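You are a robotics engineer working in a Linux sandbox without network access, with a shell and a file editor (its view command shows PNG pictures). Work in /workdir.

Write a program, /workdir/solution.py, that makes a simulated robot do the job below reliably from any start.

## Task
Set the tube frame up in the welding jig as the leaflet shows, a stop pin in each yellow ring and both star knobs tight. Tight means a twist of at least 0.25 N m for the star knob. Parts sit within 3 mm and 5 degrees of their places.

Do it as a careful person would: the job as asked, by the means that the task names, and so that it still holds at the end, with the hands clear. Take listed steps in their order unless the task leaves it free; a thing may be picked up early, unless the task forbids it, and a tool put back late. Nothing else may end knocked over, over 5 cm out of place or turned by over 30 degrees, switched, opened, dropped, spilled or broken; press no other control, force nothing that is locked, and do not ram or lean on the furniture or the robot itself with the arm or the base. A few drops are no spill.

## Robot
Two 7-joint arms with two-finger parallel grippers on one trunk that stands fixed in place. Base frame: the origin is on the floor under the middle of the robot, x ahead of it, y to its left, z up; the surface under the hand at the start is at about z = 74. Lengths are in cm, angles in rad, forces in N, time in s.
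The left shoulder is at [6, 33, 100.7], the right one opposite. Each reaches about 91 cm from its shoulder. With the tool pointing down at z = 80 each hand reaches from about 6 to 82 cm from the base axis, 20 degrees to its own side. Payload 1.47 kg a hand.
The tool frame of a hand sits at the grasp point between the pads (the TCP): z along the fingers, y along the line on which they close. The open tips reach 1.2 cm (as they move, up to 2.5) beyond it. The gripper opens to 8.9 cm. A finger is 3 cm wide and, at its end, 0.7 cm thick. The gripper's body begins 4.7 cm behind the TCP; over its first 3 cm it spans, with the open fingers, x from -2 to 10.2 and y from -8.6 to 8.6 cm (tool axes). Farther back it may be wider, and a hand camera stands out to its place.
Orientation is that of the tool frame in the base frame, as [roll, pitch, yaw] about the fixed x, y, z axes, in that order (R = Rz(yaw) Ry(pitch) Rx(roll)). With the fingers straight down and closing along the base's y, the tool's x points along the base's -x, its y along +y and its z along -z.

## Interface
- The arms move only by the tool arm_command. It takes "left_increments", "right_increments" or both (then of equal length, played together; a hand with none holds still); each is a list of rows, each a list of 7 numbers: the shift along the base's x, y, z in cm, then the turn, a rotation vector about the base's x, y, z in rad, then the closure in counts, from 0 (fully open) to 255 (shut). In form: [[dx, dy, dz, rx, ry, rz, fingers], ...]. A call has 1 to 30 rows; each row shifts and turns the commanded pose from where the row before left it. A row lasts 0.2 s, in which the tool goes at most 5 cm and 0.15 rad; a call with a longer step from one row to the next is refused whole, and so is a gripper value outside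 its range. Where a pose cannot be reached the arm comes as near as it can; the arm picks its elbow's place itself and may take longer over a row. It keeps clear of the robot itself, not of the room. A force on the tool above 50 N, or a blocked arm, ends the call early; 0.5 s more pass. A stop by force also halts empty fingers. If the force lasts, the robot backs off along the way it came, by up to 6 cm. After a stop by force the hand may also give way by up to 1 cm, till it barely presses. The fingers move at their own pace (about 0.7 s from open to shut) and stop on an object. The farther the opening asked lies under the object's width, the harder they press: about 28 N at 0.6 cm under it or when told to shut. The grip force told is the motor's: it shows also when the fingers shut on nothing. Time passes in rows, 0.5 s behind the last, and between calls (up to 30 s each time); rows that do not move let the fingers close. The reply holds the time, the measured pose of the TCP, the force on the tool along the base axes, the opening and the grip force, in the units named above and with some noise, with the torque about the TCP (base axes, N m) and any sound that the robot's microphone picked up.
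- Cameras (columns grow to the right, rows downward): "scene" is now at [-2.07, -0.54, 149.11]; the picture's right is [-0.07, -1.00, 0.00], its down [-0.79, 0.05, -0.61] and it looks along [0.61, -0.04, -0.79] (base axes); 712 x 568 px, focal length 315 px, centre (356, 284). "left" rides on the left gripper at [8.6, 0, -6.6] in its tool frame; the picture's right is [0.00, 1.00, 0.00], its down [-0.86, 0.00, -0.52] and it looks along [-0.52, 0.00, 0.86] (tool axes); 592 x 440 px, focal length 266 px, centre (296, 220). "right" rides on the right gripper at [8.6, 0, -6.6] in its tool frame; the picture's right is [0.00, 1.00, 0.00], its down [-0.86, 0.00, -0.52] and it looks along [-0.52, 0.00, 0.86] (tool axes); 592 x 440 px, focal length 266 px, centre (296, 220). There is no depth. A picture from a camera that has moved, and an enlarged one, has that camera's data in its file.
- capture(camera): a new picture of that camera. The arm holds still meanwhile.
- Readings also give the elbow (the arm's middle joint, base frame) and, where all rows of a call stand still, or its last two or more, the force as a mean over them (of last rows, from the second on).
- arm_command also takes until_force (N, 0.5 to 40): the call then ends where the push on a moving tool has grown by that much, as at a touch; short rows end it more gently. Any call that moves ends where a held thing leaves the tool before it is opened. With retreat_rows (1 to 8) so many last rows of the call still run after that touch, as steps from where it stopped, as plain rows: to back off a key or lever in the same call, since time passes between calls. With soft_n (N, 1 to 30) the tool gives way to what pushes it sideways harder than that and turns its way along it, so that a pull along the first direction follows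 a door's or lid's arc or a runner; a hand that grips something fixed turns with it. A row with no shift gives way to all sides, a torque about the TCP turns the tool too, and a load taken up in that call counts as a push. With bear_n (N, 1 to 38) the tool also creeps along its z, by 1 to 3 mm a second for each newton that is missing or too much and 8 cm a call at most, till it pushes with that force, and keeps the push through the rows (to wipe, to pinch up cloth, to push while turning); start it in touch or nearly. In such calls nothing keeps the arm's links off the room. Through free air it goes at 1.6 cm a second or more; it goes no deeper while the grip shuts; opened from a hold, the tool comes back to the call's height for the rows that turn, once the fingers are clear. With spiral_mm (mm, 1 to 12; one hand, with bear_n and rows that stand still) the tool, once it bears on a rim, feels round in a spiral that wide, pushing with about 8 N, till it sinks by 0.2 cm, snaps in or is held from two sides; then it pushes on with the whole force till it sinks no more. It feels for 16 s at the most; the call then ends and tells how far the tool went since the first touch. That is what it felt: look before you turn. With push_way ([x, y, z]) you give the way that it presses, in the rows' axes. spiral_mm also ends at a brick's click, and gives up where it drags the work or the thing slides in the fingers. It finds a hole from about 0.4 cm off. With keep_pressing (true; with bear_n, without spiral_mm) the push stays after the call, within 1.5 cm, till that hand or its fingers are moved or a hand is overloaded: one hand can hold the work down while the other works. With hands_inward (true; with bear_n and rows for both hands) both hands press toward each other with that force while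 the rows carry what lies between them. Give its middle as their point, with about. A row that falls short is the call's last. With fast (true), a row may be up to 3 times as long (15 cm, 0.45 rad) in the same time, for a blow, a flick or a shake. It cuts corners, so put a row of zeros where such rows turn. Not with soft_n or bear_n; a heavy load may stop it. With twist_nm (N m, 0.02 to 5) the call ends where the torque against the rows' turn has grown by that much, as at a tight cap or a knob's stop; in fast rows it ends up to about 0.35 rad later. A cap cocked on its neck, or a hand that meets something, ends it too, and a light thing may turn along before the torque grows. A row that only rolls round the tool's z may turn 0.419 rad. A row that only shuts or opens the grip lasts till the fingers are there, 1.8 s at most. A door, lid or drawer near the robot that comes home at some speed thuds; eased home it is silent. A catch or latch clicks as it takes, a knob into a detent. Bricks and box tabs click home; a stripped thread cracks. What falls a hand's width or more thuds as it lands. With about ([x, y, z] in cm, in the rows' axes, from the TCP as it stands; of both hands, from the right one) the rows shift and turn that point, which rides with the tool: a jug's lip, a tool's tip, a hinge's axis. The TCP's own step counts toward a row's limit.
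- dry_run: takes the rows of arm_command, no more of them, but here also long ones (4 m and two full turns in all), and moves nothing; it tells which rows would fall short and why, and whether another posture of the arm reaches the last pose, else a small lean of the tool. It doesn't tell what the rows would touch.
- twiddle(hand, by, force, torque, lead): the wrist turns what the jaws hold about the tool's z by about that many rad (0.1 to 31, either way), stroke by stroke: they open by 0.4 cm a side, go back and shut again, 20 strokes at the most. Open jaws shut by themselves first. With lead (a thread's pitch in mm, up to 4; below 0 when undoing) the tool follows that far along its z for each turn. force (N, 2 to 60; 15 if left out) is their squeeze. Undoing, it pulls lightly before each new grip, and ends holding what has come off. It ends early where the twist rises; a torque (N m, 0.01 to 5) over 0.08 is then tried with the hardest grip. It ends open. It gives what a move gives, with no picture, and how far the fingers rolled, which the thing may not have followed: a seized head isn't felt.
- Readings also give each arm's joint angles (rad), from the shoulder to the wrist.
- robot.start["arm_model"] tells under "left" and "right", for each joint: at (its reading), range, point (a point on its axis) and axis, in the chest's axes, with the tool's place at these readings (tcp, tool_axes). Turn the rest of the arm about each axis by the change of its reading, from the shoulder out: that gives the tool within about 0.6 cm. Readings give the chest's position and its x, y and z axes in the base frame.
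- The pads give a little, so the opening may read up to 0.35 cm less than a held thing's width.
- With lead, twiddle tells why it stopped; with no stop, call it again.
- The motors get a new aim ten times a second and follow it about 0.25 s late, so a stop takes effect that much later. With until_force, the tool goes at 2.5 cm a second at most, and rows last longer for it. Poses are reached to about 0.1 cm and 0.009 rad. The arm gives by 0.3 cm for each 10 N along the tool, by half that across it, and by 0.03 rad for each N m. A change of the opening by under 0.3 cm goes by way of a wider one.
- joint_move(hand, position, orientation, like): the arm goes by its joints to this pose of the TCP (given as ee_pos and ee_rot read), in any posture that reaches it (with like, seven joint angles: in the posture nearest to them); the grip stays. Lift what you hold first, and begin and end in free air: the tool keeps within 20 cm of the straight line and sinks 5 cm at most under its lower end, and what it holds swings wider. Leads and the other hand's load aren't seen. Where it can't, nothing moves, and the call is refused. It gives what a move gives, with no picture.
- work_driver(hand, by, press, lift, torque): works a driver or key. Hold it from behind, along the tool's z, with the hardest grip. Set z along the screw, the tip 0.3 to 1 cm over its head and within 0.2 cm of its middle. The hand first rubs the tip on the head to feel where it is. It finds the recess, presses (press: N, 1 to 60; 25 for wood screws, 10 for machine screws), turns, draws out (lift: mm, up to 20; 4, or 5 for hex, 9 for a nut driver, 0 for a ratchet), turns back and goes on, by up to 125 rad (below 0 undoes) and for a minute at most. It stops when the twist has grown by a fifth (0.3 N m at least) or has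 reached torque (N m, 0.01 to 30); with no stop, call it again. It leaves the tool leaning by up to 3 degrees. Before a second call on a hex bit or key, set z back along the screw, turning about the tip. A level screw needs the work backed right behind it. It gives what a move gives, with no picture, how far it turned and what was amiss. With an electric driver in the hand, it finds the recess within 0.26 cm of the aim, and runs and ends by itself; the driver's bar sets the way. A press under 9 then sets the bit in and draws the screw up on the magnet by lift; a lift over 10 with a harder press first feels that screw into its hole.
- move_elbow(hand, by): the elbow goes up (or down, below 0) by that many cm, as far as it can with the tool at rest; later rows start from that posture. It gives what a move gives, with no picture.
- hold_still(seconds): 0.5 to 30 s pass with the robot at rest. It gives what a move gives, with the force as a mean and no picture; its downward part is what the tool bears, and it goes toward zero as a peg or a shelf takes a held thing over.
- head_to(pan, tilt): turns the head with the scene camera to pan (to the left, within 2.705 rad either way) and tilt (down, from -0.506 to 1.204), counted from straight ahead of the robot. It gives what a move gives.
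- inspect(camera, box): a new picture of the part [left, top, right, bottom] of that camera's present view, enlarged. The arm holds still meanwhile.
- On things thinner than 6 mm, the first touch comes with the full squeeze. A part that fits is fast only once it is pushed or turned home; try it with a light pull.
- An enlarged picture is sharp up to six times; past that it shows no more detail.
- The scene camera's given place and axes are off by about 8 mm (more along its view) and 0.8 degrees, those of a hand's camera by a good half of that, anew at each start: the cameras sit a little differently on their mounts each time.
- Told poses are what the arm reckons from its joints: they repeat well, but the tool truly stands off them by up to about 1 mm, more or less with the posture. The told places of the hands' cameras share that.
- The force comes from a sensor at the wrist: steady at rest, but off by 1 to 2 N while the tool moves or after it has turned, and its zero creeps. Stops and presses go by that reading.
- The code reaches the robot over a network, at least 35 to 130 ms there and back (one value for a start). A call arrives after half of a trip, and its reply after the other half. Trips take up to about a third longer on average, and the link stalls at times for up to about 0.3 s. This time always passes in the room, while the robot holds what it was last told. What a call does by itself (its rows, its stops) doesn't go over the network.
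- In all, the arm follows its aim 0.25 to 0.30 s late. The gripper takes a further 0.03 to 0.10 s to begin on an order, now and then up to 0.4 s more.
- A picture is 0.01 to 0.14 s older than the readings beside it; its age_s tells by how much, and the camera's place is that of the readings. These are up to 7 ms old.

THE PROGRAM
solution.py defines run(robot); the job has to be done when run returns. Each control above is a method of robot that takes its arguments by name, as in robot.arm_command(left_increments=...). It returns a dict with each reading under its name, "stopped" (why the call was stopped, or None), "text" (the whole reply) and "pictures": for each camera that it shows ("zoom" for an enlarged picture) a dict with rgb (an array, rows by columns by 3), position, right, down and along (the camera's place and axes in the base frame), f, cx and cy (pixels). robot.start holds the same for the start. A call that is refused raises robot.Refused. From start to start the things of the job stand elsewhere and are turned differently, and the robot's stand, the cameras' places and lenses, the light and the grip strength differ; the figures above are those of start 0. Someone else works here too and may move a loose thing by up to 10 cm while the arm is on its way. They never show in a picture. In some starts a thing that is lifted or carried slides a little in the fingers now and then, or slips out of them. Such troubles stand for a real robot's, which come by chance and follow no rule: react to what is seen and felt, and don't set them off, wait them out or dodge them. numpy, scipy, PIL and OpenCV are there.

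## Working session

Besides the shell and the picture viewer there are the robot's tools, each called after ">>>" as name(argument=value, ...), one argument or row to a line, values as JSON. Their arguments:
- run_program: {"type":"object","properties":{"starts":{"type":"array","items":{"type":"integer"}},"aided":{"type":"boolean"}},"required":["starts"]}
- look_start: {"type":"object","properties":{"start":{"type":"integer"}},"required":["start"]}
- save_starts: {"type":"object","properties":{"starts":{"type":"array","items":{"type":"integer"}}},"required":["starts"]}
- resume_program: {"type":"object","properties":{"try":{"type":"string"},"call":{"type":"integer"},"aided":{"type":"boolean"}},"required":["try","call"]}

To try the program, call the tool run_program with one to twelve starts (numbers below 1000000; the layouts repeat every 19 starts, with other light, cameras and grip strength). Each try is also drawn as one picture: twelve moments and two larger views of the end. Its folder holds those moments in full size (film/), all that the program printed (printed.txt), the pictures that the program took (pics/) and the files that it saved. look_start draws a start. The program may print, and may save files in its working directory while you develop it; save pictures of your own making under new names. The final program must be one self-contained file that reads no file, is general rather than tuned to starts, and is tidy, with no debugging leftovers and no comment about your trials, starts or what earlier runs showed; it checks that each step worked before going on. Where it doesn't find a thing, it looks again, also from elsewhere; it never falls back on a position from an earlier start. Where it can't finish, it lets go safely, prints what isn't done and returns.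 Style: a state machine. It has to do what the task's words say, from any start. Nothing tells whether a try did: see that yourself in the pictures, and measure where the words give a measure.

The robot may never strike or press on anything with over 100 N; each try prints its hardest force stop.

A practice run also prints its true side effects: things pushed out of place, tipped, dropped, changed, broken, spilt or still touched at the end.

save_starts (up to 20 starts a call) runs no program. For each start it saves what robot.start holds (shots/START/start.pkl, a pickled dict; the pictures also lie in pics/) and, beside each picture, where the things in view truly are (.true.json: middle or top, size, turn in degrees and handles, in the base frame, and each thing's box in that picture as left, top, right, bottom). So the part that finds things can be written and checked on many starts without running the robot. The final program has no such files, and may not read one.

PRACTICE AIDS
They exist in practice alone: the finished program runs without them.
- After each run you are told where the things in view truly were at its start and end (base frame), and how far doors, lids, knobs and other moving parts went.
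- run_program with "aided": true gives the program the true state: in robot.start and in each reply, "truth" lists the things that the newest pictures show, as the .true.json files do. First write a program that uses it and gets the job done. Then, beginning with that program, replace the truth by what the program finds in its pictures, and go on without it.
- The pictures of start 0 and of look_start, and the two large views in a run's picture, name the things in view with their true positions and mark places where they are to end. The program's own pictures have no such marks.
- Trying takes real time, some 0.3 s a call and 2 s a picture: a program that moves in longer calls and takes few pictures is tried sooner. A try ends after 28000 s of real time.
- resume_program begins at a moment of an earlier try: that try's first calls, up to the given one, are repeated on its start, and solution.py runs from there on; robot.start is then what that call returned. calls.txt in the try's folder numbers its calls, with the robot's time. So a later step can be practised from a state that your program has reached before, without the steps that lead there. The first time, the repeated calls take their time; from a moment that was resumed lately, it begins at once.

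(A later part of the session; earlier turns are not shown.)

```bash
cd /workdir && wc -l src/*.py && cat src/a_base.py src/b_shapes.py
```

```text
   203 src/a_base.py
   138 src/b_shapes.py
   230 src/c_view.py
    78 src/d_fit.py
   306 src/e_find.py
   186 src/f_hand.py
   227 src/g_plan.py
   229 src/h_arm.py
   543 src/i_job.py
  2140 total
"""Set the tube frame up in the welding jig.

A state machine surveys the bench, then fetches and fits the parts in the
leaflet's order: stop pins, long tubes, short tubes, cross tube, clamp bars and
star knobs.  Everything is located by matching the outlines of its known shape
to the edges in the pictures.  Lengths are in cm and poses are 4 x 4 matrices.
"""

import contextlib
import itertools
from dataclasses import dataclass, replace
from enum import Enum, auto
from functools import cached_property, lru_cache

import cv2
import numpy as np
from scipy.optimize import least_squares, linear_sum_assignment
from scipy.spatial import ConvexHull
from scipy.spatial.distance import cdist
from scipy.spatial.transform import Rotation

# --------------------------------------------------------------------------
# Geometry
# --------------------------------------------------------------------------

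X, Y, Z = np.eye(3)


def unit(v):
    v = np.asarray(v, float)
    return v / np.maximum(np.linalg.norm(v, axis=-1, keepdims=True), 1e-9)


def wrap(angle, period=2 * np.pi):
    return (angle + period / 2) % period - period / 2


def heading(v):
    return np.arctan2(v[..., 1], v[..., 0])


def turn(rotvec):
    return cv2.Rodrigues(np.asarray(rotvec, float))[0]


def turn_between(a, b):
    """The shortest rotation that takes the unit vector a to b."""
    axis = np.cross(a, b)
    return turn(unit(axis) * np.arctan2(np.linalg.norm(axis), a @ b))


def rotvec_of(matrix):
    return Rotation.from_matrix(matrix).as_rotvec()


def pose_at(position, rotation=np.eye(3)):
    pose = np.eye(4)
    pose[:3, :3], pose[:3, 3] = rotation, position
    return pose


def inverse(pose):
    back = pose[:3, :3].T
    return pose_at(-back @ pose[:3, 3], back)


def carry(pose, points):
    return np.asarray(points) @ pose[:3, :3].T + pose[:3, 3]


def shifted(pose, shift):
    return pose_at(pose[:3, 3] + shift, pose[:3, :3])


def nudged(pose, twist):
    """The pose shifted by twist[:3] and turned about its origin by twist[3:]."""
    return pose_at(pose[:3, 3] + twist[:3], turn(twist[3:]) @ pose[:3, :3])


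def apart(a, b):
    return float(np.linalg.norm(a[:3, 3] - b[:3, 3]))


def angle_between(a, b):
    return float(np.linalg.norm(rotvec_of(b[:3, :3] @ a[:3, :3].T)))


def twist_between(a, b):
    return np.r_[b[:3, 3] - a[:3, 3], rotvec_of(b[:3, :3] @ a[:3, :3].T)]


def tool_axes(yaw, tilt=0.0):
    """Fingers down, camera toward yaw; tilt swings the tips the same way."""
    return turn(Z * yaw) @ turn(-Y * tilt) @ np.diag([1.0, -1.0, -1.0])


def freedoms(shifts=(), turns=()):
    """Twists along which a fit may move a pose, each as long as its range."""
    none = np.zeros(3)
    return np.array([np.r_[s, none] for s in shifts] + [np.r_[none, t] for t in turns])


def ring_of(radius, z, count=32, centre=(0.0, 0.0)):
    angles = np.arange(count) * 2 * np.pi / count
    return np.c_[centre[0] + radius * np.cos(angles), centre[1] + radius * np.sin(angles), np.full(count, z)]


def lathe(profile, count=32, centre=(0.0, 0.0)):
    return np.array([ring_of(radius, z, count, centre) for z, radius in profile])


def block(xs, ys, zs):
    corners = [(xs[0], ys[0]), (xs[1], ys[0]), (xs[1], ys[1]), (xs[0], ys[1])]
    return np.array([[(x, y, z) for x, y in corners] for z in zs], float)


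class Hull:
    """A convex solid, as the planes that bound it."""

    def __init__(self, planes, corners):
        self.planes, self.corners = planes, corners
        self.low, self.high = corners.min(0), corners.max(0)

    @classmethod
    def around(cls, points):
        points = np.reshape(points, (-1, 3))
        hull = ConvexHull(points)
        return cls(np.unique(hull.equations.round(4), axis=0), points[hull.vertices])

    def at(self, pose):
        return Hull(self.planes @ inverse(pose), carry(pose, self.corners))

    def distance(self, points):
        return (points @ self.planes[:, :3].T + self.planes[:, 3]).max(-1)

    def hides(self, eye, points, grow=-0.03):
        start = self.planes[:, :3] @ eye + self.planes[:, 3] - grow
        rate = (points - eye) @ self.planes[:, :3].T
        cross = -start / np.where(abs(rate) < 1e-9, 1e-9, rate)
        enter = np.where(rate < 0, cross, 0).max(-1)
        leave = np.where(rate >= 0, cross, 1).min(-1)
        return enter < leave


class Shape:
    """A solid made of lofts (stacks of closed sections), with its edges sampled.

    marks are (closed curve, outward normal) pairs for holes and paint.
    """

    def __init__(self, lofts, step, marks=(), coarse=None):
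        self.pieces = [Hull.around(loft) for loft in lofts]
        self.hulls = [Hull.around(loft) for loft in coarse] if coarse else self.pieces
        edges = [(*edge, i) for i, loft in enumerate(lofts) for edge in self.edges(loft)]
        for curve, normal in marks:
            edges += [(a, b, normal, normal, True, -1) for a, b in zip(curve, np.roll(curve, -1, 0))]
        rows = []
        for a, b, first, second, sharp, piece in edges:
            length = np.linalg.norm(b - a)
            count = int(np.clip(round(length / step), 1, 24))
            for along in (np.arange(count) + 0.5) / count:
                weight = min(length / count, 2 * step)
                rows.append((a + (b - a) * along, (b - a) / length, first, second, sharp, piece, weight))
        (self.points, self.tangents, self.first, self.second,
         self.sharp, self.piece, self.weights) = map(np.array, zip(*rows))
        self.radius = np.linalg.norm(self.points, axis=1).max()

    @staticmethod
    def edges(loft):
        ahead = np.roll(loft, -1, 1)
        sides = unit(np.cross(ahead[1:] - loft[:-1], loft[1:] - ahead[:-1]))
        caps = [unit(np.cross(loft[k], ahead[k]).sum(0)) * sign for k, sign in ((0, -1), (-1, 1))]
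        count = loft.shape[1]
        faces = np.concatenate([[[caps[0]] * count], sides, [[caps[1]] * count]])
        for k, j in itertools.product(range(len(loft)), range(count)):
            below, above = faces[k, j], faces[k + 1, j]
            yield loft[k, j], ahead[k, j], below, above, below @ above < 0.6
            if k + 1 < len(loft):
                before, after = sides[k, j - 1], sides[k, j]
                yield loft[k, j], loft[k + 1, j], before, after, before @ after < 0.6

    def outline(self, pose, eye):
        """Points, directions and weights of the edges that show from eye."""
        eye = carry(inverse(pose), eye)
        sight = unit(eye - self.points)
        first, second = (np.einsum("ij,ij->i", sight, normals) for normals in (self.first, self.second))
        chosen = np.flatnonzero(((first > 0) != (second > 0)) | (self.sharp & (first > 0)))
        if len(self.pieces) > 1:
            for i, piece in enumerate(self.pieces):
                chosen = chosen[(self.piece[chosen] == i) | ~piece.hides(eye, self.points[chosen])]
        tangents, facing = self.tangents[chosen], np.minimum(first, second)[chosen]
        weights = self.weights[chosen] * np.sqrt(1.001 - np.einsum("ij,ij->i", tangents, sight[chosen]) ** 2)
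        weights *= np.where(facing > 0, np.clip(facing / 0.15, 0.01, 1), 1)  # a face seen edge on is one line
        return carry(pose, self.points[chosen]), tangents @ pose[:3, :3].T, weights

    def solids(self, pose):
        return [hull.at(pose) for hull in self.hulls]

    def drop(self, rotation):
        """How far the lowest point lies under the origin."""
        return -min((piece.corners @ rotation[2]).min() for piece in self.pieces)



# --------------------------------------------------------------------------
# The things of the job.  Places are in the frame of the jig plate: origin in
# the middle of its top, x across it away from the robot, y along it.
# --------------------------------------------------------------------------

TABLE = -3.25
TABLE_X, TABLE_Y = (-40.0, 41.5), (-62.5, 62.5)
BACK_WALL, SIDE_WALL = 43.5, -64.4
RING_RADIUS = 1.57
STUD_HEIGHT = 5.6
RACK_HEIGHT = 2.9
TUBE = 2.5
BAR = 1.2
RINGS = np.array([(10, -12.5, 0), (10, 12.5, 0), (5, -17.5, 0), (5, 17.5, 0), (0, -2.5, 0),
                  (0, 2.5, 0), (-5, -17.5, 0), (-5, 17.5, 0), (-10, -12.5, 0), (-10, 12.5, 0)])
STUDS = [(0, -7.5), (0, 7.5)]
HOLES = [(x, y) for x in range(-10, 11, 5) for y in np.arange(-17.5, 18, 5) if (x, y) not in STUDS]
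RACK_HOLES = [(4.8 * i, y) for i in range(-2, 3) for y in (-2.4, 2.4)]
SEAT = -0.1  # the plate's face, under the raised rings


def tube_shape(length, mitre):
    """A square tube along x; a mitred one has its long side toward -y."""
    def loft(half, corner, steps):
        section = np.array([(sy * (half - corner) + corner * np.cos(angle), sz * (half - corner) + corner * np.sin(angle))
                            for quarter, (sy, sz) in enumerate(((1, 1), (-1, 1), (-1, -1), (1, -1)))
                            for angle in (quarter + np.linspace(0, 1, steps)) * np.pi / 2])
        reach = length / 2 - mitre * (section[:, 0] + TUBE / 2)
        return np.array([np.c_[-reach, section], np.c_[reach, section]])
    mouths = zip(loft(TUBE / 2 - 0.2, 0, 1), unit([(-1, mitre, 0), (1, mitre, 0)]))
    return Shape([loft(TUBE / 2, 0.33, 3)], 0.2, mouths, coarse=[loft(TUBE / 2, 0, 1)])


def knob_shape():
    """Five lobes, the first toward x, over a round hub; the origin is in the head."""
    def star(z, inset, count=60):
        angles = np.arange(count) * 2 * np.pi / count
        return ring_of(2.03 + 0.17 * np.cos(5 * angles) - inset, z, count)
    head = np.array([star(-0.6, 0.15), star(-0.45, 0), star(0.45, 0), star(0.6, 0.15)])
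    hub = [(-1.75, 1.0), (-0.6, 1.0)]
    return Shape([head, lathe(hub)], 0.2, [(ring_of(0.52, 0.6, 16), Z), (ring_of(0.52, -1.75, 16), -Z)],
                 coarse=[np.array([star(-0.6, 0, 20), star(0.6, 0, 20)]), lathe(hub, 8)])


def pin_shape():
    head = [(0.0, 1.18), (1.15, 1.18), (1.95, 0.9)]
    shank = [(-2.15, 0.57), (-1.85, 0.76), (0.0, 0.76)]
    return Shape([lathe(head), lathe(shank)], 0.15, coarse=[lathe(head, 12), lathe([(-2.15, 0.78), (0, 0.78)], 8)])


def bar_shape():
    return Shape([block((-9.17, 9.17), (-1.22, 1.22), (-BAR / 2, BAR / 2))], 0.2,
                 [(ring_of(0.46, side * BAR / 2, 16), side * Z) for side in (1, -1)])


def easel(half):
    return np.r_[block((0, 19), (-half, half), [0]), block((16.2, 19), (-half, half), [25])]


@dataclass(frozen=True, eq=False)
class Kind:
    """How a thing looks and lies, and for a part also where it goes."""

    name: str
    shape: Shape
    colour: tuple        # lowest and highest tones, counted from the bench top's
    spine: np.ndarray    # that colour shows at these points, raised by rise
    rise: float
    rests: list          # how it lies on level ground: rotation, and the yaw after which that repeats
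    lodgings: list = ()  # how else it may come to lie among other things
    symmetries: tuple = (np.eye(3),)
    places: tuple = ()


def spine_along(axis, reach, middle=(0, 0, 0)):
    return middle + np.linspace(-reach, reach, 9)[:, None] * axis


def tipped(axis, *degrees, spin=0):
    return [(turn(axis * np.radians(angle)) @ turn(Z * np.radians(spin)), ROUND) for angle in degrees]


def places_at(height, *spots):
    return tuple(pose_at((x, y, height), turn(Z * np.pi / 2 * quarters)) for x, y, quarters in spots)


def spins(axis, count):
    return tuple(turn(axis * 2 * np.pi * k / count) for k in range(count))


def products(first, second):
    return tuple(a @ b for a in first for b in second)


FLAT, ON_SIDE, ON_END, OVER = np.eye(3), turn(X * np.pi / 2), turn(Y * np.pi / 2), turn(Y * np.pi)
ROUND, HALF = 2 * np.pi, np.pi
STEEL = ((-0.55, -0.32, 0.14), (1.0, -0.165, 0.34))

PIN = Kind("stop pin", pin_shape(), ((-0.42, -0.22, 0.04), (1.0, -0.02, 0.3)), np.array([(0, 0, 0.95)]), 1.0,
           [(FLAT, 0), (OVER, 0)] + tipped(Y, 90, 78), tipped(Y, 15, 30, 42, 55, 66, 105, 120, 140, 160),
           spins(Z, 24), places_at(SEAT, *RINGS))
LONG = Kind("long tube", tube_shape(32.35, 1), STEEL, spine_along(X, 13), TUBE / 2,
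            tipped(X, 0, 90, -90), tipped(X, 0, 90, -90, 45, -45),
            spins(Y, 2), places_at(SEAT + TUBE / 2, (7.5, 0, 1), (-7.5, 0, -1)))
SHORT = Kind("short tube", tube_shape(17.35, 1), STEEL, spine_along(X, 6), TUBE / 2,
             LONG.rests, LONG.lodgings,
             spins(Y, 2), places_at(SEAT + TUBE / 2, (0, 15, 2), (0, -15, 0)))
CROSS = Kind("cross tube", tube_shape(12.35, 0), STEEL, spine_along(X, 5), TUBE / 2,
             [(FLAT, HALF)], [(FLAT, HALF), (turn(X * np.pi / 4), HALF)],
             products(spins(X, 4), spins(Z, 2)), places_at(SEAT + TUBE / 2, (0, 0, 0)))
CLAMP = Kind("clamp bar", bar_shape(), ((-1.2, -1.0, 0.4), (0.6, -0.2, 1.2)), spine_along(X, 8, 0.8 * Y), BAR / 2,
             [(FLAT, HALF), (ON_SIDE.T, HALF)], [(FLAT, HALF), (ON_SIDE.T, HALF)] + tipped(X, -45),
             products(spins(X, 2), spins(Z, 2)), places_at(SEAT + TUBE + BAR / 2, *((*stud, 0) for stud in STUDS)))
KNOB = Kind("star knob", knob_shape(), ((-1.5, 0.45, -0.3), (0.6, 3.0, 0.6)), ring_of(1.2, 0, 5), 0.4,
            [(FLAT, ROUND / 5), (OVER, ROUND / 5)] + tipped(Y, 55, 90, spin=180),
            tipped(Y, 18, 36, 72, 110, 135, 160, spin=180) + tipped(Y, 18, 36, 55, 72, 90, 110, 135, 160),
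            spins(Z, 5), places_at(SEAT + TUBE + BAR + 1.75, *((*stud, 0) for stud in STUDS)))
ORDER = (PIN, LONG, SHORT, CROSS, CLAMP, KNOB)
TUBES = (LONG, SHORT, CROSS)
SMALL, SLENDER = (PIN, KNOB), (*TUBES, CLAMP)

RACK = Kind("pin rack", Shape([block((-11.9, 11.9), (-4.7, 4.7), (-RACK_HEIGHT, 0))], 0.5,
                              [(ring_of(0.82, 0, 10, hole), Z) for hole in RACK_HOLES]),
            ((-0.6, 0.09, -0.35), (0.2, 0.3, -0.08)), spine_along(X, 10), 0.0, [(FLAT, HALF)])
LEAFLET = Kind("leaflet", Shape([easel(20.7)], 1.0, coarse=[easel(21.8)]),
               ((0.1, -0.16, 0.03), (1.2, -0.03, 0.3)), spine_along(Y, 19, (0.75, 0, 1.15)), 0.0, [(FLAT, HALF / 3)])
KINDS = (LEAFLET, RACK, *SLENDER, KNOB, PIN)

PLATE_FACE = Shape([], 0.3, [(ring_of(RING_RADIUS, 0, 24, ring), Z) for ring in RINGS]
                   + [(ring_of(0.82, SEAT, 12, hole), Z) for hole in HOLES if [*hole, 0] not in RINGS.tolist()])
JIG = ([block((-12.5, 12.5), (-20, 20), (TABLE, SEAT))]
       + [lathe([(SEAT, 0.42), (STUD_HEIGHT, 0.42)], 8, stud) for stud in STUDS]
       + [block((-14.9, 14.9), (y - 1.4, y + 1.4), (TABLE, TABLE + 0.4)) for y in (-15, 15)])
BENDER = [block((19.8, 38.8), (39.6, 58.5), (TABLE, TABLE + 1.3)), lathe([(TABLE, 4.6), (6.8, 4.6)], 12, (29.4, 49.1)),
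          *(lathe([(TABLE, 1.4), (7.7, 1.4)], 8, post) for post in ((22.6, 47.1), (27.4, 55.9)))]
ANVIL = [block((20.7, 39.1), (-57.4, -43.2), (TABLE, 10.8))]
BOLTED_DOWN = [Hull.around(loft) for loft in JIG + BENDER + ANVIL]
```

```bash
cd /workdir && cat src/c_view.py src/d_fit.py
```

```text
# --------------------------------------------------------------------------
# Pictures
# --------------------------------------------------------------------------

GREY = (1 / 3, 1 / 3, 1 / 3)
ECHO = 0.25  # of a strong edge, this share is taken off the weaker ones beside it
DIRECTIONS = 12


class View:
    """A picture with its camera, whose told place is corrected by mount and carried into frame."""

    def __init__(self, picture, mount=np.zeros(6), frame=np.eye(4), screens=()):
        left, _, right = np.linalg.svd([picture["right"], picture["down"], picture["along"]])
        told = left @ right
        self.picture, self.rgb, self.screens = picture, picture["rgb"], list(screens)
        self.eye = carry(frame, picture["position"] + mount[:3] @ told)
        self.axes = turn(mount[3:]) @ told @ frame[:3, :3].T
        self.f = picture["f"]
        self.centre = np.array([picture["cx"], picture["cy"]]) - 0.5
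        self.size = np.array(self.rgb.shape[1::-1])

    def project(self, points):
        local = (points - self.eye) @ self.axes.T
        return local[..., :2] / np.maximum(local[..., 2:], 0.1) * self.f + self.centre

    def on_level(self, pixels, z):
        flat = (np.asarray(pixels, float) - self.centre) / self.f
        rays = flat @ self.axes[:2] + self.axes[2]
        return self.eye + rays * (z - self.eye[2]) / np.minimum(rays[..., 2:], -1e-3)

    def scale(self, points):
        """Pixels per cm at these points."""
        return self.f / np.maximum((points - self.eye) @ self.axes[2], 1.0)

    def box_around(self, points, margin):
        """The part of the picture, in its proportions, that holds the points with margin cm to spare."""
        pixels, spare = self.project(points), margin * self.scale(points.mean(0))
        low, high = np.clip([pixels.min(0) - spare, pixels.max(0) + spare], 0, self.size)
        half = self.size / 2 * np.clip(max(*((high - low) / self.size), self.scale(points.mean(0)) / 36), 1 / 6, 1)
        middle = np.clip((low + high) / 2, half, self.size - half)
        return np.r_[middle - half, middle + half]

    def frames(self, points, border=3):
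        pixels = self.project(points)
        return ((pixels > border) & (pixels < self.size - 1 - border)).all(-1)

    def shows(self, points, solids=()):
        """Which points are in the picture, behind neither robot nor solids."""
        seen = self.frames(points)
        points = points + 0.4 * unit(self.eye - points)
        low, high = np.vstack([points, self.eye]).min(0), np.vstack([points, self.eye]).max(0)
        for hull in [*self.screens, *solids]:
            if seen.any() and (hull.low < high).all() and (hull.high > low).all():
                seen[seen] = ~hull.hides(self.eye, points[seen], 0.12)
        return seen

    @staticmethod
    def sample(image, pixels):
        grid = pixels.reshape(-1, pixels.shape[-2], 2).astype(np.float32)
        values = cv2.remap(image, grid, None, cv2.INTER_LINEAR, borderMode=cv2.BORDER_REPLICATE)
        return values.reshape(pixels.shape[:-1] + image.shape[2:])

    @cached_property
    def tones(self):
        """Log brightness, redness and blueness of every pixel."""
        image = cv2.GaussianBlur(np.add(self.rgb, 12, dtype=np.float32), (0, 0), 0.8)
        return cv2.transform(np.log(image, out=image), np.array([GREY, (1, -1, 0), (0, -1, 1)]))

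    @cached_property
    def yellow(self):
        redness, blueness = self.tones[..., 1], self.tones[..., 2]
        return (blueness + 1.5 * np.maximum(redness - 0.15, 0) < -0.62) & (abs(redness - 0.1) < 0.3)

    @cached_property
    def contrast(self):
        """Brightness and two colour differences without their slow changes, in units of the grain."""
        image = cv2.transform(self.rgb.astype(np.float32), np.array([GREY, (1, 0, -1), (1, -2, 1)]))
        slow = cv2.GaussianBlur(image, (0, 0), 4.0)
        cv2.scaleAdd(slow, -0.8, cv2.GaussianBlur(image, (0, 0), 1.0, dst=image), dst=image)
        grain = np.median(abs(image[2::3, ::3] - image[:-2:3, ::3]), axis=(0, 1)) / 2
        return np.divide(image, np.maximum(grain, 0.1), out=image)

    @cached_property
    def edge_maps(self):
        """The edges of the whole picture by direction, worked out in strips to spare memory."""
        maps = np.zeros((DIRECTIONS, *self.rgb.shape[:2]), np.uint8)
        for top in range(0, len(self.rgb), 200):
            lead = min(top, 6)
            maps[:, top:top + 200] = edges_by_direction(self.contrast[top - lead:top + 206])[:, lead:lead + 200]
        return maps

    def cells(self, points):
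        """Rows and columns of the points' pixels."""
        pixels = np.clip(self.project(points) + 0.5, 0, self.size - 1).astype(int)
        return pixels[..., 1], pixels[..., 0]

    def project_edges(self, points, tangents):
        """Pixels of the points, and unit normals of their edges in the picture."""
        pixels = self.project(points)
        return pixels, unit(self.project(points + 0.01 * tangents) - pixels)[:, ::-1] * (-1, 1)

    def edges_across(self, pixels, normals, reach, keep=6):
        """Offsets (pixels) and strengths (0 to 1) of the best edges on each normal."""
        steps = np.arange(-int(reach) - 2, int(reach) + 3)
        lanes = normals[:, None, None, ::-1] * (1, -1) * np.array([-2.0, 0, 2.0])[:, None, None]
        strip = self.sample(self.contrast, pixels[:, None, None] + lanes + normals[:, None, None] * steps[:, None])
        across = np.linalg.norm((strip[:, :, 2:] - strip[:, :, :-2]).mean(1), axis=2) / 2
        along = np.linalg.norm(strip[:, 2, 2:-2] - strip[:, 0, 2:-2], axis=2) / 4
        before, here, after = across[:, :-2], across[:, 1:-1], across[:, 2:]
        echo = ECHO * cv2.dilate(here, np.ones((1, 13), np.uint8))
        strength = edge_strength(np.maximum(here - echo, 0), along) * ((here >= before) & (here > after))
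        offset = steps[2:-2] + np.clip((after - before) / np.maximum(4 * here - 2 * (before + after), 1e-6), -0.5, 0.5)
        best = np.argsort(-strength, axis=1)[:, :keep]
        return np.take_along_axis(offset, best, 1), np.take_along_axis(strength, best, 1)


def edge_strength(across, along):
    return across ** 2 / (across ** 2 + 4 * along ** 2 + 9)


def edges_by_direction(image):
    """Strength (0 to 255) of the edges at and beside each pixel, for each direction of the normal."""
    dx, dy = (cv2.Sobel(image, cv2.CV_32F, *order, scale=0.125) for order in ((1, 0), (0, 1)))
    xx, xy, yy = (np.einsum("ijk,ijk->ij", a, b) for a, b in ((dx, dx), (dx, dy), (dy, dy)))
    maps = []
    for cos, sin, _ in ring_of(1.0, 0, 2 * DIRECTIONS)[:DIRECTIONS].astype(np.float32):
        across = np.sqrt(abs(xx * cos * cos + xy * 2 * cos * sin + yy * sin * sin))
        along = 0.75 * np.sqrt(abs(xx + yy - across ** 2))
        across = np.maximum(across - ECHO * cv2.dilate(across, np.ones((9, 9), np.uint8)), 0)
        maps.append(cv2.dilate((255 * edge_strength(across, along)).astype(np.uint8), np.ones((3, 3), np.uint8)))
    return np.array(maps)


def fit_circle(points):
    flat = points[:, :2]
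    x, y, k = np.linalg.lstsq(np.c_[2 * flat, np.ones(len(flat))], (flat ** 2).sum(1), rcond=None)[0]
    radius = np.sqrt(max(k + x * x + y * y, 0))
    return np.array([x, y]), radius, np.linalg.norm(flat - (x, y), axis=1).std()


def ring_pixels(view, z):
    """Where the middles of the whole yellow rings lie in the picture."""
    spokes = ring_of(1.0, 0, 48)
    radii = np.linspace(RING_RADIUS - 0.3, RING_RADIUS + 0.35, 40)
    found = []
    for contour in cv2.findContours(view.yellow.astype(np.uint8), cv2.RETR_EXTERNAL, cv2.CHAIN_APPROX_NONE)[0]:
        if len(contour) < 20:
            continue
        middle, radius, spread = fit_circle(view.on_level(contour[:, 0], z))
        if abs(radius - RING_RADIUS) > 0.35 or spread > 0.08:
            continue
        reach = radii * (radius + 0.03) / RING_RADIUS
        rays = np.r_[middle, z] + spokes[:, None] * reach[:, None]
        if not view.frames(rays, 0).all():
            continue
        red = view.sample(view.rgb[..., 0].astype(np.float32), view.project(rays))
        inner, outer = red[:, :4].mean(1, keepdims=True), red[:, -4:].mean(1, keepdims=True)
        rim = reach[0] + ((red - outer) / np.maximum(inner - outer, 1)).mean(1) * np.ptp(reach)
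        middle, _, spread = fit_circle(middle + spokes[:, :2] * rim[:, None])
        if spread < 0.03:
            found.append(view.project(np.r_[middle, z]))
    return np.reshape(found, (-1, 2))


def match_rings(points):
    """The plate pose that puts its rings on most of these points, or None."""
    best, best_score = None, 4.0
    for (a, b), (i, j) in itertools.product(itertools.combinations(points, 2), itertools.permutations(RINGS, 2)):
        span = np.linalg.norm(j - i)
        yaw = wrap(heading(b - a) - heading(j - i))
        if span > 15 and abs(np.linalg.norm(b - a) / span - 1) < 0.06 and abs(yaw) <= np.pi / 2:
            rotation = turn(Z * yaw)
            pose = pose_at((a + b - rotation @ (i + j)) / 2, rotation)
            misses = np.linalg.norm(carry(pose, RINGS)[:, None] - points, axis=2).min(1)
            score = np.exp(-(misses / 1.5) ** 2).sum()
            if score > best_score:
                best, best_score = pose, score
    return best


def find_plate(views, z):
    """The plate's pose from the rings that these views show on level z, or None."""
    points = []
    for view in views:
        for point in view.on_level(ring_pixels(view, z), z):
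            if all(np.linalg.norm(point - other) > 2.5 for other in points):
                points.append(point)
    return match_rings(np.array(points)) if len(points) > 4 else None


def calibrate(pictures, plate, slack):
    """Fit a camera's mount, and the plate's pose within slack cm, to the rings; None if they don't agree."""
    z = plate[2, 3]
    views = [View(picture) for picture in pictures]
    seeming = find_plate(views, z)
    if seeming is None:
        return None
    sightings = []
    for view in views:
        pixels = ring_pixels(view, z)
        gaps = np.linalg.norm(view.on_level(pixels, z)[:, None] - carry(seeming, RINGS), axis=2)
        close = gaps.min(1) < 2.4
        sightings.append((view.picture, pixels[close], RINGS[gaps.argmin(1)[close]]))

    def moved(x):
        return nudged(plate, np.r_[x[6:9], 0, 0, x[9]])

    def misses(x):
        seen = [(View(p, x[:6]).project(carry(moved(x), rings)) - pixels).ravel() for p, pixels, rings in sightings]
        return np.concatenate(seen + [0.2 * x / [0.8, 0.8, 1.5, 0.012, 0.012, 0.012, slack, slack, slack, slack / 20]])

    result = least_squares(misses, np.zeros(10), loss="soft_l1", f_scale=0.6, x_scale="jac")
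    trace("calibrate", len(result.fun) // 2 - 5, result.x, np.sqrt(np.mean(result.fun[:-10] ** 2)), moved(result.x)[:3, 3], np.degrees(heading(moved(result.x)[:3, 0])))
    return (result.x[:6], moved(result.x)) if np.median(abs(result.fun)) < 1.0 else None


def stitched(tiles):
    """One picture from enlarged parts of the same view."""
    f = np.median([tile["f"] for tile in tiles])
    zooms = [f / tile["f"] for tile in tiles]
    lows = np.array([-zoom * np.array([t["cx"], t["cy"]]) for t, zoom in zip(tiles, zooms)])
    highs = lows + [zoom * np.array(t["rgb"].shape[1::-1]) for t, zoom in zip(tiles, zooms)]
    origin = lows.min(0)
    width, height = (highs.max(0) - origin).astype(int)
    rgb = np.zeros((height, width, 3), np.uint8)
    for tile, zoom, low in zip(tiles, zooms, lows):
        warp = np.c_[zoom * np.eye(2), low - origin + (zoom - 1) / 2]
        cv2.warpAffine(tile["rgb"], warp, (width, height), rgb, cv2.INTER_CUBIC, cv2.BORDER_TRANSPARENT)
    return dict(tiles[0], rgb=rgb, f=f, cx=-origin[0], cy=-origin[1])

# --------------------------------------------------------------------------
# Matching outlines to pictures
# --------------------------------------------------------------------------

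EDGE_WIDTH = 0.045  # how far an edge may lie off the outline and still count in full
STIFFNESS = 0.02    # the support that a move through its whole range has to gain


@dataclass
class Match:
    pose: np.ndarray
    support: float = 0.0  # share of the visible outline that lies on edges
    seen: float = 0.0     # share of the outline that is visible, summed over views
    ends: float = 0.0     # of a long thing, the support of the worse end

    def beats(self, support):
        return self.support > support and self.ends > 0.6 * support


def edge_evidence(shape, pose, views, moves, solids, usable, span):
    """Edges near the outline: how they move with the pose, offsets, strengths, widths, weights and ends."""
    rows, seen = [], 0.0
    for view in views:
        points, tangents, weights = shape.outline(pose, view.eye)
        shown = view.shows(points, solids)
        if usable is not None:
            shown &= usable[view.cells(points)] > 0
        if shown.sum() < 6:
            continue
        seen += weights[shown].sum() / weights.sum()
        points, tangents, weights = points[shown], tangents[shown], weights[shown]
        pixels, normals = view.project_edges(points, tangents)
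        motion = moves[:, None, :3] + np.cross(moves[:, None, 3:], points - pose[:3, 3])
        rates = 100 * ((view.project(points + 0.01 * motion) - pixels) * normals).sum(2).T
        scale = view.scale(points)[:, None]
        reach = min(span * np.linalg.norm(rates, axis=1).max() + 0.15 * scale.max() + 3, 150)
        offsets, strengths = view.edges_across(pixels, normals, reach)
        lengthwise = (points - pose[:3, 3]) @ pose[:3, 0]
        ends = np.sign(lengthwise) * (abs(lengthwise) > 3) * (abs(tangents @ pose[:3, 0]) < 0.95)
        rows.append((rates / scale, offsets / scale, strengths, np.hypot(EDGE_WIDTH, 0.7 / scale), weights, ends))
    return [np.concatenate(column) for column in zip(*rows)], seen


def fit(shape, pose, views, moves, solids, usable=None):
    """Move the pose along the twists in moves till its outline lies on edges; usable masks a single view."""
    random = np.random.default_rng(0)
    amounts = np.zeros(len(moves))
    for span, count in ((1.0, 400), (0.25, 60), (0.0, 1)):
        evidence, seen = edge_evidence(shape, nudged(pose, amounts @ moves), views, moves, solids, usable, span)
        if not evidence:
            return Match(pose)
        rates, offsets, strengths, width, weights, ends = evidence
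        weights = weights / weights.sum()

        def judge(steps, blur):
            misses = offsets - (steps @ rates.T)[..., None]
            agreement = strengths / (1 + misses ** 2 / (3 * (width ** 2 + blur ** 2))) ** 2
            nearest = agreement.argmax(2)[..., None]
            agreement, misses = (np.take_along_axis(a, nearest, 2)[..., 0] for a in (agreement, misses))
            return agreement @ weights - STIFFNESS * ((amounts + steps) ** 2).sum(1), agreement, misses

        blur = 0.15 * span * np.sqrt(weights @ (rates ** 2).sum(1))
        steps = random.uniform(-span, span, (count, len(moves))) * np.linspace(0, 1, count)[:, None] ** 0.3
        steps = steps[np.argsort(-judge(steps, blur)[0])[:16]]
        for _ in range(8):
            _, agreement, misses = judge(steps, blur)
            pull = weights * agreement * 2 / (3 * (width[:, 0] ** 2 + blur ** 2) + misses ** 2)
            curvature = (rates.T * pull[:, None]) @ rates + STIFFNESS * np.eye(len(moves))
            slope = (pull * misses) @ rates - STIFFNESS * (amounts + steps)
            steps = steps + np.linalg.solve(curvature, slope[..., None])[..., 0]
            blur *= 0.65
        scores, agreement, _ = judge(steps, 0.0)
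        amounts, agreement = amounts + steps[scores.argmax()], agreement[scores.argmax()]
    support = agreement @ weights
    at_ends = np.array([weights * (ends == end) for end in (-1, 1)])
    worse_end = ((at_ends @ agreement + 0.02 * support) / (at_ends.sum(1) + 0.03)).min()
    return Match(nudged(pose, amounts @ moves), support, seen, worse_end)
```

```bash
cd /workdir && cat src/e_find.py
```

```text
# --------------------------------------------------------------------------
# Finding things
# --------------------------------------------------------------------------

PLACE_TOLERANCE = 0.24
ANGLE_TOLERANCE = 0.06
POSSIBLE, LIKELY, SURE = 0.33, 0.4, 0.5  # what a match's support says


@dataclass(eq=False)
class Thing:
    kind: Kind
    pose: np.ndarray
    support: float = 1.0
    sight: tuple = (0, 0, 1)  # toward the camera that found it
    tight: bool = False

    def nearest_alike(self, pose):
        """That pose, turned in the way that needs the least turning from this one and looks the same."""
        if self.kind in SMALL:
            return pose_at(pose[:3, 3], turn_between(self.pose[:3, 2], pose[:3, 2]) @ self.pose[:3, :3])
        alike = [pose @ pose_at(0, symmetry) for symmetry in self.kind.symmetries]
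        return min(alike, key=lambda other: angle_between(self.pose, other))

    def is_like(self, other):
        return (other.kind is self.kind and apart(other.pose, self.pose) < 0.8
                and angle_between(self.pose, self.nearest_alike(other.pose)) < 0.25)

    def sits_at(self, place):
        off = self.pose[:3, 3] - place[:3, 3]
        if self.kind is KNOB:
            return np.hypot(*off[:2]) < 0.4 and -0.4 < off[2] < 1.3 and self.pose[2, 2] > 0.98
        slant = np.arccos(min(self.pose[2, 2], 1)) if self.kind is PIN else angle_between(self.pose, self.nearest_alike(place))
        return np.linalg.norm(off * (1, 1, 0.7)) < PLACE_TOLERANCE and slant < ANGLE_TOLERANCE

    @property
    def placed(self):
        return any(map(self.sits_at, self.kind.places))

    @property
    def nearest_place(self):
        return min(self.kind.places, key=lambda place: apart(place, self.pose))

    @property
    def solids(self):
        return self.kind.shape.solids(self.pose)

    def holds_any(self, points):
        return any((hull.distance(points) < 0).any() for hull in self.solids)


def on_bench(points, margin):
    low, high = np.transpose([TABLE_X, TABLE_Y])
    return ((points[..., :2] > low + margin) & (points[..., :2] < high - margin)).all(-1)


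def solids_of(things):
    return BOLTED_DOWN + [hull for thing in things for hull in thing.solids]


class Terrain:
    """The height of whatever stands on the bench, as a map."""

    CELL = 0.125
    CORNER = np.array([-50.0, -80.0])
    SIZE = np.array([840, 1280])

    def __init__(self, solids):
        self.maps = {0: np.full(self.SIZE, TABLE, np.float32)}
        for hull in solids:
            low, high = self.cell(hull.low), self.cell(hull.high) + 1
            spots = np.moveaxis(np.mgrid[low[0]:high[0], low[1]:high[1]], 0, -1) * self.CELL + self.CORNER
            outline = np.zeros(high - low, np.uint8)
            corners = ((hull.corners[:, :2] - self.CORNER) / self.CELL - low)[:, ::-1]
            cv2.fillConvexPoly(outline, cv2.convexHull(corners.round().astype(np.int32)), 1)
            roof = hull.planes[hull.planes[:, 2] > 0.05]
            top = np.minimum(((spots @ roof[:, :2].T + roof[:, 3]) / -roof[:, 2]).min(2), hull.high[2])
            patch = self.maps[0][low[0]:high[0], low[1]:high[1]]
            np.maximum(patch, np.where(outline, top, TABLE), out=patch)

    def cell(self, points):
        return np.clip((points[..., :2] - self.CORNER) / self.CELL + 0.5, 0, self.SIZE - 1).astype(int)

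    def height(self, points, margin=0.0):
        """The greatest height within margin of each point."""
        cells = round(margin / self.CELL)
        if cells not in self.maps:
            known = max(k for k in self.maps if k < cells)
            disc = cv2.getStructuringElement(cv2.MORPH_ELLIPSE, (2 * (cells - known) + 1,) * 2)
            self.maps[cells] = cv2.dilate(self.maps[known], disc)
        return self.maps[cells][tuple(np.moveaxis(self.cell(points), -1, 0))]


def lies_square(kind, pose):
    """Whether the thing rests on a flat face, so that only its place and yaw are open."""
    upright = abs(pose[2, :3]) > 0.9995
    return upright[2] if kind in SMALL else upright.any()


def resting_moves(kind, pose, span):
    spin = min(span / kind.shape.radius, 0.35)
    if lies_square(kind, pose):
        return freedoms([span * X, span * Y], [] if kind is PIN else [spin * Z])
    return free_moves(kind, pose, span)


def free_moves(kind, pose, span):
    spin = min(span / kind.shape.radius, 0.35)
    if kind in SMALL:
        return freedoms(span * np.diag([1, 1, 0.6]), spin * pose[:3, :2 if kind is PIN else 3].T)
    return freedoms(span * np.diag([1, 1, 0.6]), pose[:3, :3].T * [[min(span / 3, 0.3)], [spin], [spin]])


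def merit(kind, match):
    """A match's support, less for a pose that has a poor end, is half hidden or had more ways to fit."""
    support = (match.support + match.ends) / 2 if kind in SLENDER else match.support
    return support * min(1.0, 0.55 + 0.75 * match.seen) - (0 if lies_square(kind, match.pose) else 0.05)


def shows_in_place(kind, match):
    return match.support > (SURE if kind in SMALL else LIKELY)


def is_clear(kind, pose, terrain, sinking):
    """Whether the thing lies no deeper in others than that."""
    core = carry(pose, 0.8 * kind.shape.points[::5])
    return np.mean(core[:, 2] < terrain.height(core) - sinking) < 0.03


def bridging(kind, pose, eye, terrain):
    """A tube's or bar's pose, moved along the lines of sight till it lies across what is under it."""
    along = np.linspace(-1, 1, 41)
    axis = carry(pose, np.outer(along * (kind.shape.radius - 1), X))
    rays, steps = unit(eye - axis), np.arange(-9, 12, 0.2)
    points = axis[:, None] + rays[:, None] * steps[:, None]
    needs = steps[(points[..., 2] - kind.shape.drop(pose[:3, :3]) > terrain.height(points, 0.5)).argmax(1)]
    slopes = np.linspace(-0.6, 0.6, 121) * kind.shape.radius
    lifts = (needs - np.outer(slopes, along)).max(1)
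    best = (lifts + 0.01 * abs(slopes)).argmin()
    axis += rays * (lifts[best] + slopes[best] * along)[:, None]
    return pose_at(axis.mean(0), turn_between(pose[:3, 0], unit(axis[-1] - axis[0])) @ pose[:3, :3])


def knob_on_stud(place, views, solids):
    """The best match of a knob at any spin and any height on the stud of that place."""
    moves = freedoms([0.1 * X, 0.1 * Y, 0.5 * Z], [0.2 * Z])
    starts = [nudged(place, np.r_[height * Z, spin * Z]) for height in (0.1, 0.8) for spin in np.arange(5) * ROUND / 25]
    return max((fit(KNOB.shape, start, views, moves, solids) for start in starts), key=lambda match: match.support)


def still_shows(part, view, solids):
    """Whether a part that was in its place is still about there; a clear change of its pose is noted."""
    if part.kind is PIN:
        ring = part.pose[:3, 3] * (1, 1, 0) + ring_of(1.2, 0)
        return view.yellow[view.cells(ring[part.solids[0].hides(view.eye, ring, -0.2)])].mean() < 0.5
    shape, moves = part.kind.shape, resting_moves(part.kind, part.pose, 0.3)
    match = fit(shape, part.pose, [view], moves, solids)
    if part.kind in SLENDER and not match.beats(SURE):
        moved = fit(shape, part.pose, [view], np.r_[3 * moves, freedoms([3 * part.pose[:3, 0]])], solids)
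        match = moved if moved.ends > max(match.ends + 0.2, 0.45) else match
    if match.beats(SURE) and (apart(match.pose, part.pose) > 0.4 or angle_between(match.pose, part.pose) > 0.03):
        part.pose = match.pose
    return match.seen < 0.25 or match.support > 0.3


def crown_of(kind, rotation):
    return kind.spine @ rotation.T + Z * kind.rise


class Search:
    """Finds things in one view, anywhere on the bench or round a spot; no edge counts for two things of one colour."""

    def __init__(self, view, known, phantoms=(), spot=None):
        self.view, self.phantoms, self.spot, self.things = view, phantoms, spot, []
        bench = np.mgrid[TABLE_X[0]:TABLE_X[1], TABLE_Y[0]:TABLE_Y[1], TABLE:TABLE + 1].reshape(3, -1).T
        tones = view.tones[view.cells(bench[view.shows(bench, solids_of(known))])]
        self.wood = np.median(tones, 0) if len(tones) else np.zeros(3)
        self.solids = solids_of([])
        steel = np.ones(view.rgb.shape[:2], np.uint8)
        self.usable = {kind: steel if kind in (PIN, *TUBES) else steel.copy() for kind in KINDS}
        for thing in known:
            self.claim(thing)

    def claim(self, thing):
        self.things.append(thing)
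        self.solids += thing.solids
        width = int(min(0.25 * self.view.scale(thing.pose[:3, 3]) + 4, 12))
        for piece in thing.kind.shape.pieces:
            pixels = np.clip(self.view.project(carry(thing.pose, piece.corners)).round(), -2e4, 2e4)
            cv2.polylines(self.usable[thing.kind], [cv2.convexHull(pixels.astype(np.int32))], True, 0, width)

    def find(self, counts):
        """The best matches, of each kind so many at the most; odd poses are tried where the usual ones fall short."""
        candidates, missing, first_new = [], dict(counts), len(self.things)
        for matcher, kind in itertools.product((self.usual_matches, self.odd_matches), counts):
            if missing[kind]:
                coloured = cv2.inRange(self.view.tones, *(self.wood + kind.colour)) // 255
                matches = matcher(kind, 10 + 14 * missing[kind], coloured, Terrain(self.solids))
                candidates += [self.rated(kind, match) for match in matches]
                self.accept(candidates, missing, SURE)
        self.accept(candidates, missing, POSSIBLE)
        return self.things[first_new:]

    def fitted(self, kind, pose, moves):
        return fit(kind.shape, pose, [self.view], moves, self.solids, self.usable[kind])

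    def rated(self, kind, match):
        thing = Thing(kind, match.pose, merit(kind, match) * (match.seen > 0.3), unit(self.view.eye - match.pose[:3, 3]))
        thing.support += 0.1 * (kind in SLENDER and thing.placed) - 0.12 * sum(map(thing.is_like, self.phantoms))
        return thing

    def accept(self, candidates, missing, needed):
        """Claim the best candidates one by one, each rated anew beside those claimed before it."""
        while wanted := [thing for thing in candidates if missing[thing.kind] and thing.support > needed]:
            best = max(wanted, key=lambda thing: thing.support)
            candidates.remove(best)
            kind, pose = best.kind, best.pose
            core, crown = carry(pose, 0.5 * kind.shape.points[::5]), pose[:3, 3] + crown_of(kind, pose[:3, :3])
            overlaps = any(t.holds_any(core) for t in self.things if t.kind in ORDER)
            if not overlaps and self.view.shows(crown, self.solids).mean() > 0.5:
                anew = self.rated(kind, self.fitted(kind, pose, resting_moves(kind, pose, 0.2)))
                if anew.support > best.support - 0.03:
                    missing[kind] -= 1
                    self.claim(anew)
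                else:
                    candidates.append(anew)

    def usual_matches(self, kind, count, coloured, terrain):
        """Matches on level ground, in holes, on studs and in the kind's own places."""
        view, seats = self.view, kind.places
        if kind is PIN:
            seats = [pose_at((*hole, SEAT)) for hole in HOLES]
            seats += [t.pose @ pose_at((*hole, 0)) for t in self.things if t.kind is RACK for hole in RACK_HOLES]
        if kind is CLAMP:
            seats = [nudged(seat, np.r_[0 * Z, spin * Z]) for seat in seats for spin in np.arange(-10, 11) * 0.06]
        seats = [seat for seat in seats if self.is_near(seat[:3, 3])
                 and coloured[view.cells(carry(seat, crown_of(kind, FLAT)))].mean() > 0.5]
        guesses = self.guesses(kind, kind.rests, coloured, terrain)
        poses = list(itertools.islice((pose for pose in guesses if is_clear(kind, pose, terrain, 0.3)), count))
        if kind is KNOB:
            yield from (knob_on_stud(seat, [view], self.solids) for seat in seats)
        for pose in poses + seats:
            yield self.fitted(kind, pose, resting_moves(kind, pose, 0.4))

    def odd_matches(self, kind, count, coloured, terrain):
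        """Matches that lean on other things, stick in holes or lie across them."""
        for pose in itertools.islice(self.guesses(kind, kind.lodgings, coloured, terrain), 3 * count):
            if kind in SLENDER:
                pose = bridging(kind, pose, self.view.eye, terrain)
                loosely = np.r_[free_moves(kind, pose, 0.4), freedoms([2.5 * pose[:3, 0]], [0.35 * pose[:3, 0]])]
                pose = self.fitted(kind, pose, loosely).pose
            if is_clear(kind, pose, terrain, 0.6):
                yield self.fitted(kind, pose, free_moves(kind, pose, 0.4))

    def is_near(self, points):
        return self.spot is None or np.linalg.norm((points - self.spot)[..., :2], axis=-1) < 3.5

    def guesses(self, kind, rests, coloured, terrain):
        """Distinct poses with the kind's colour on top and edges round them, the best first."""
        floor = np.mgrid[TABLE_X[0]:TABLE_X[1] - 5:0.25, TABLE_Y[0]:TABLE_Y[1]:0.25, 0:1].reshape(3, -1).T
        floor[:, 2] = terrain.height(floor)
        floor = floor[(floor[:, 2] < 4) & (terrain.height(floor, 0.5) < floor[:, 2] + 0.5) & self.is_near(floor)]
        nearby = cv2.dilate(coloured, np.ones((25, 25), np.uint8))
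        ranked = []
        for index, (rest, period) in enumerate(rests):
            spots = floor + Z * kind.shape.drop(rest)
            top = Z * crown_of(kind, rest)[:, 2].mean()
            spots = spots[nearby[self.view.cells(spots + top)] > 0]
            spots = spots[self.view.shows(spots + top, self.solids)]
            ranked += [(score, (index, yaw // 1.2), pose)
                       for score, yaw, pose in self.sweep(kind, rest, period, spots, coloured)]
        given = {}
        for _, family, pose in sorted(ranked, key=lambda entry: -entry[0]):
            if all(apart(pose, other) > 1.2 for other in given.setdefault(family, [])):
                given[family].append(pose)
                yield pose

    def sweep(self, kind, rest, period, spots, coloured):
        patches = (spots[:, :2] // 16) @ (1, 100)
        for patch in np.unique(patches):
            near = spots[patches == patch]
            for yaw in np.arange(-period / 2, period / 2 + 1e-6, 0.5 / kind.shape.radius):
                rotation = turn(Z * yaw) @ rest
                crown = crown_of(kind, rotation)
                left = near[coloured[self.view.cells(near + crown[0])] > 0]
                left = left[coloured[self.view.cells(left[:, None] + crown)].mean(1) > 0.7]
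                if len(left):
                    scores = self.on_edges(kind, rotation, left)
                    while scores.max() > 0.3:
                        best = left[scores.argmax()]
                        yield scores.max(), yaw, pose_at(best, rotation)
                        scores[np.linalg.norm(left - best, axis=1) < 1.0] = 0

    def on_edges(self, kind, rotation, spots):
        """How well the outline lies on edges at each spot; only the most promising ones are rated in full."""
        view, middle = self.view, spots.mean(0)
        points, tangents, weights = kind.shape.outline(pose_at(middle, rotation), view.eye)
        layers = np.round(heading(view.project_edges(points, tangents)[1]) / np.pi * DIRECTIONS).astype(int) % DIRECTIONS
        scores = np.zeros(len(spots))
        for keep, count in ((None, 20), (60, 80)):
            kept, scores = np.argsort(-scores)[:keep], np.zeros(len(spots))
            chosen = np.searchsorted(weights.cumsum(), (np.arange(count) + 0.5) / count * weights.sum())
            cells = view.cells(spots[kept, None] + (points[chosen] - middle))
            scores[kept] = (view.edge_maps[(layers[chosen], *cells)] * self.usable[kind][cells]).mean(1) / 255
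        return scores
```

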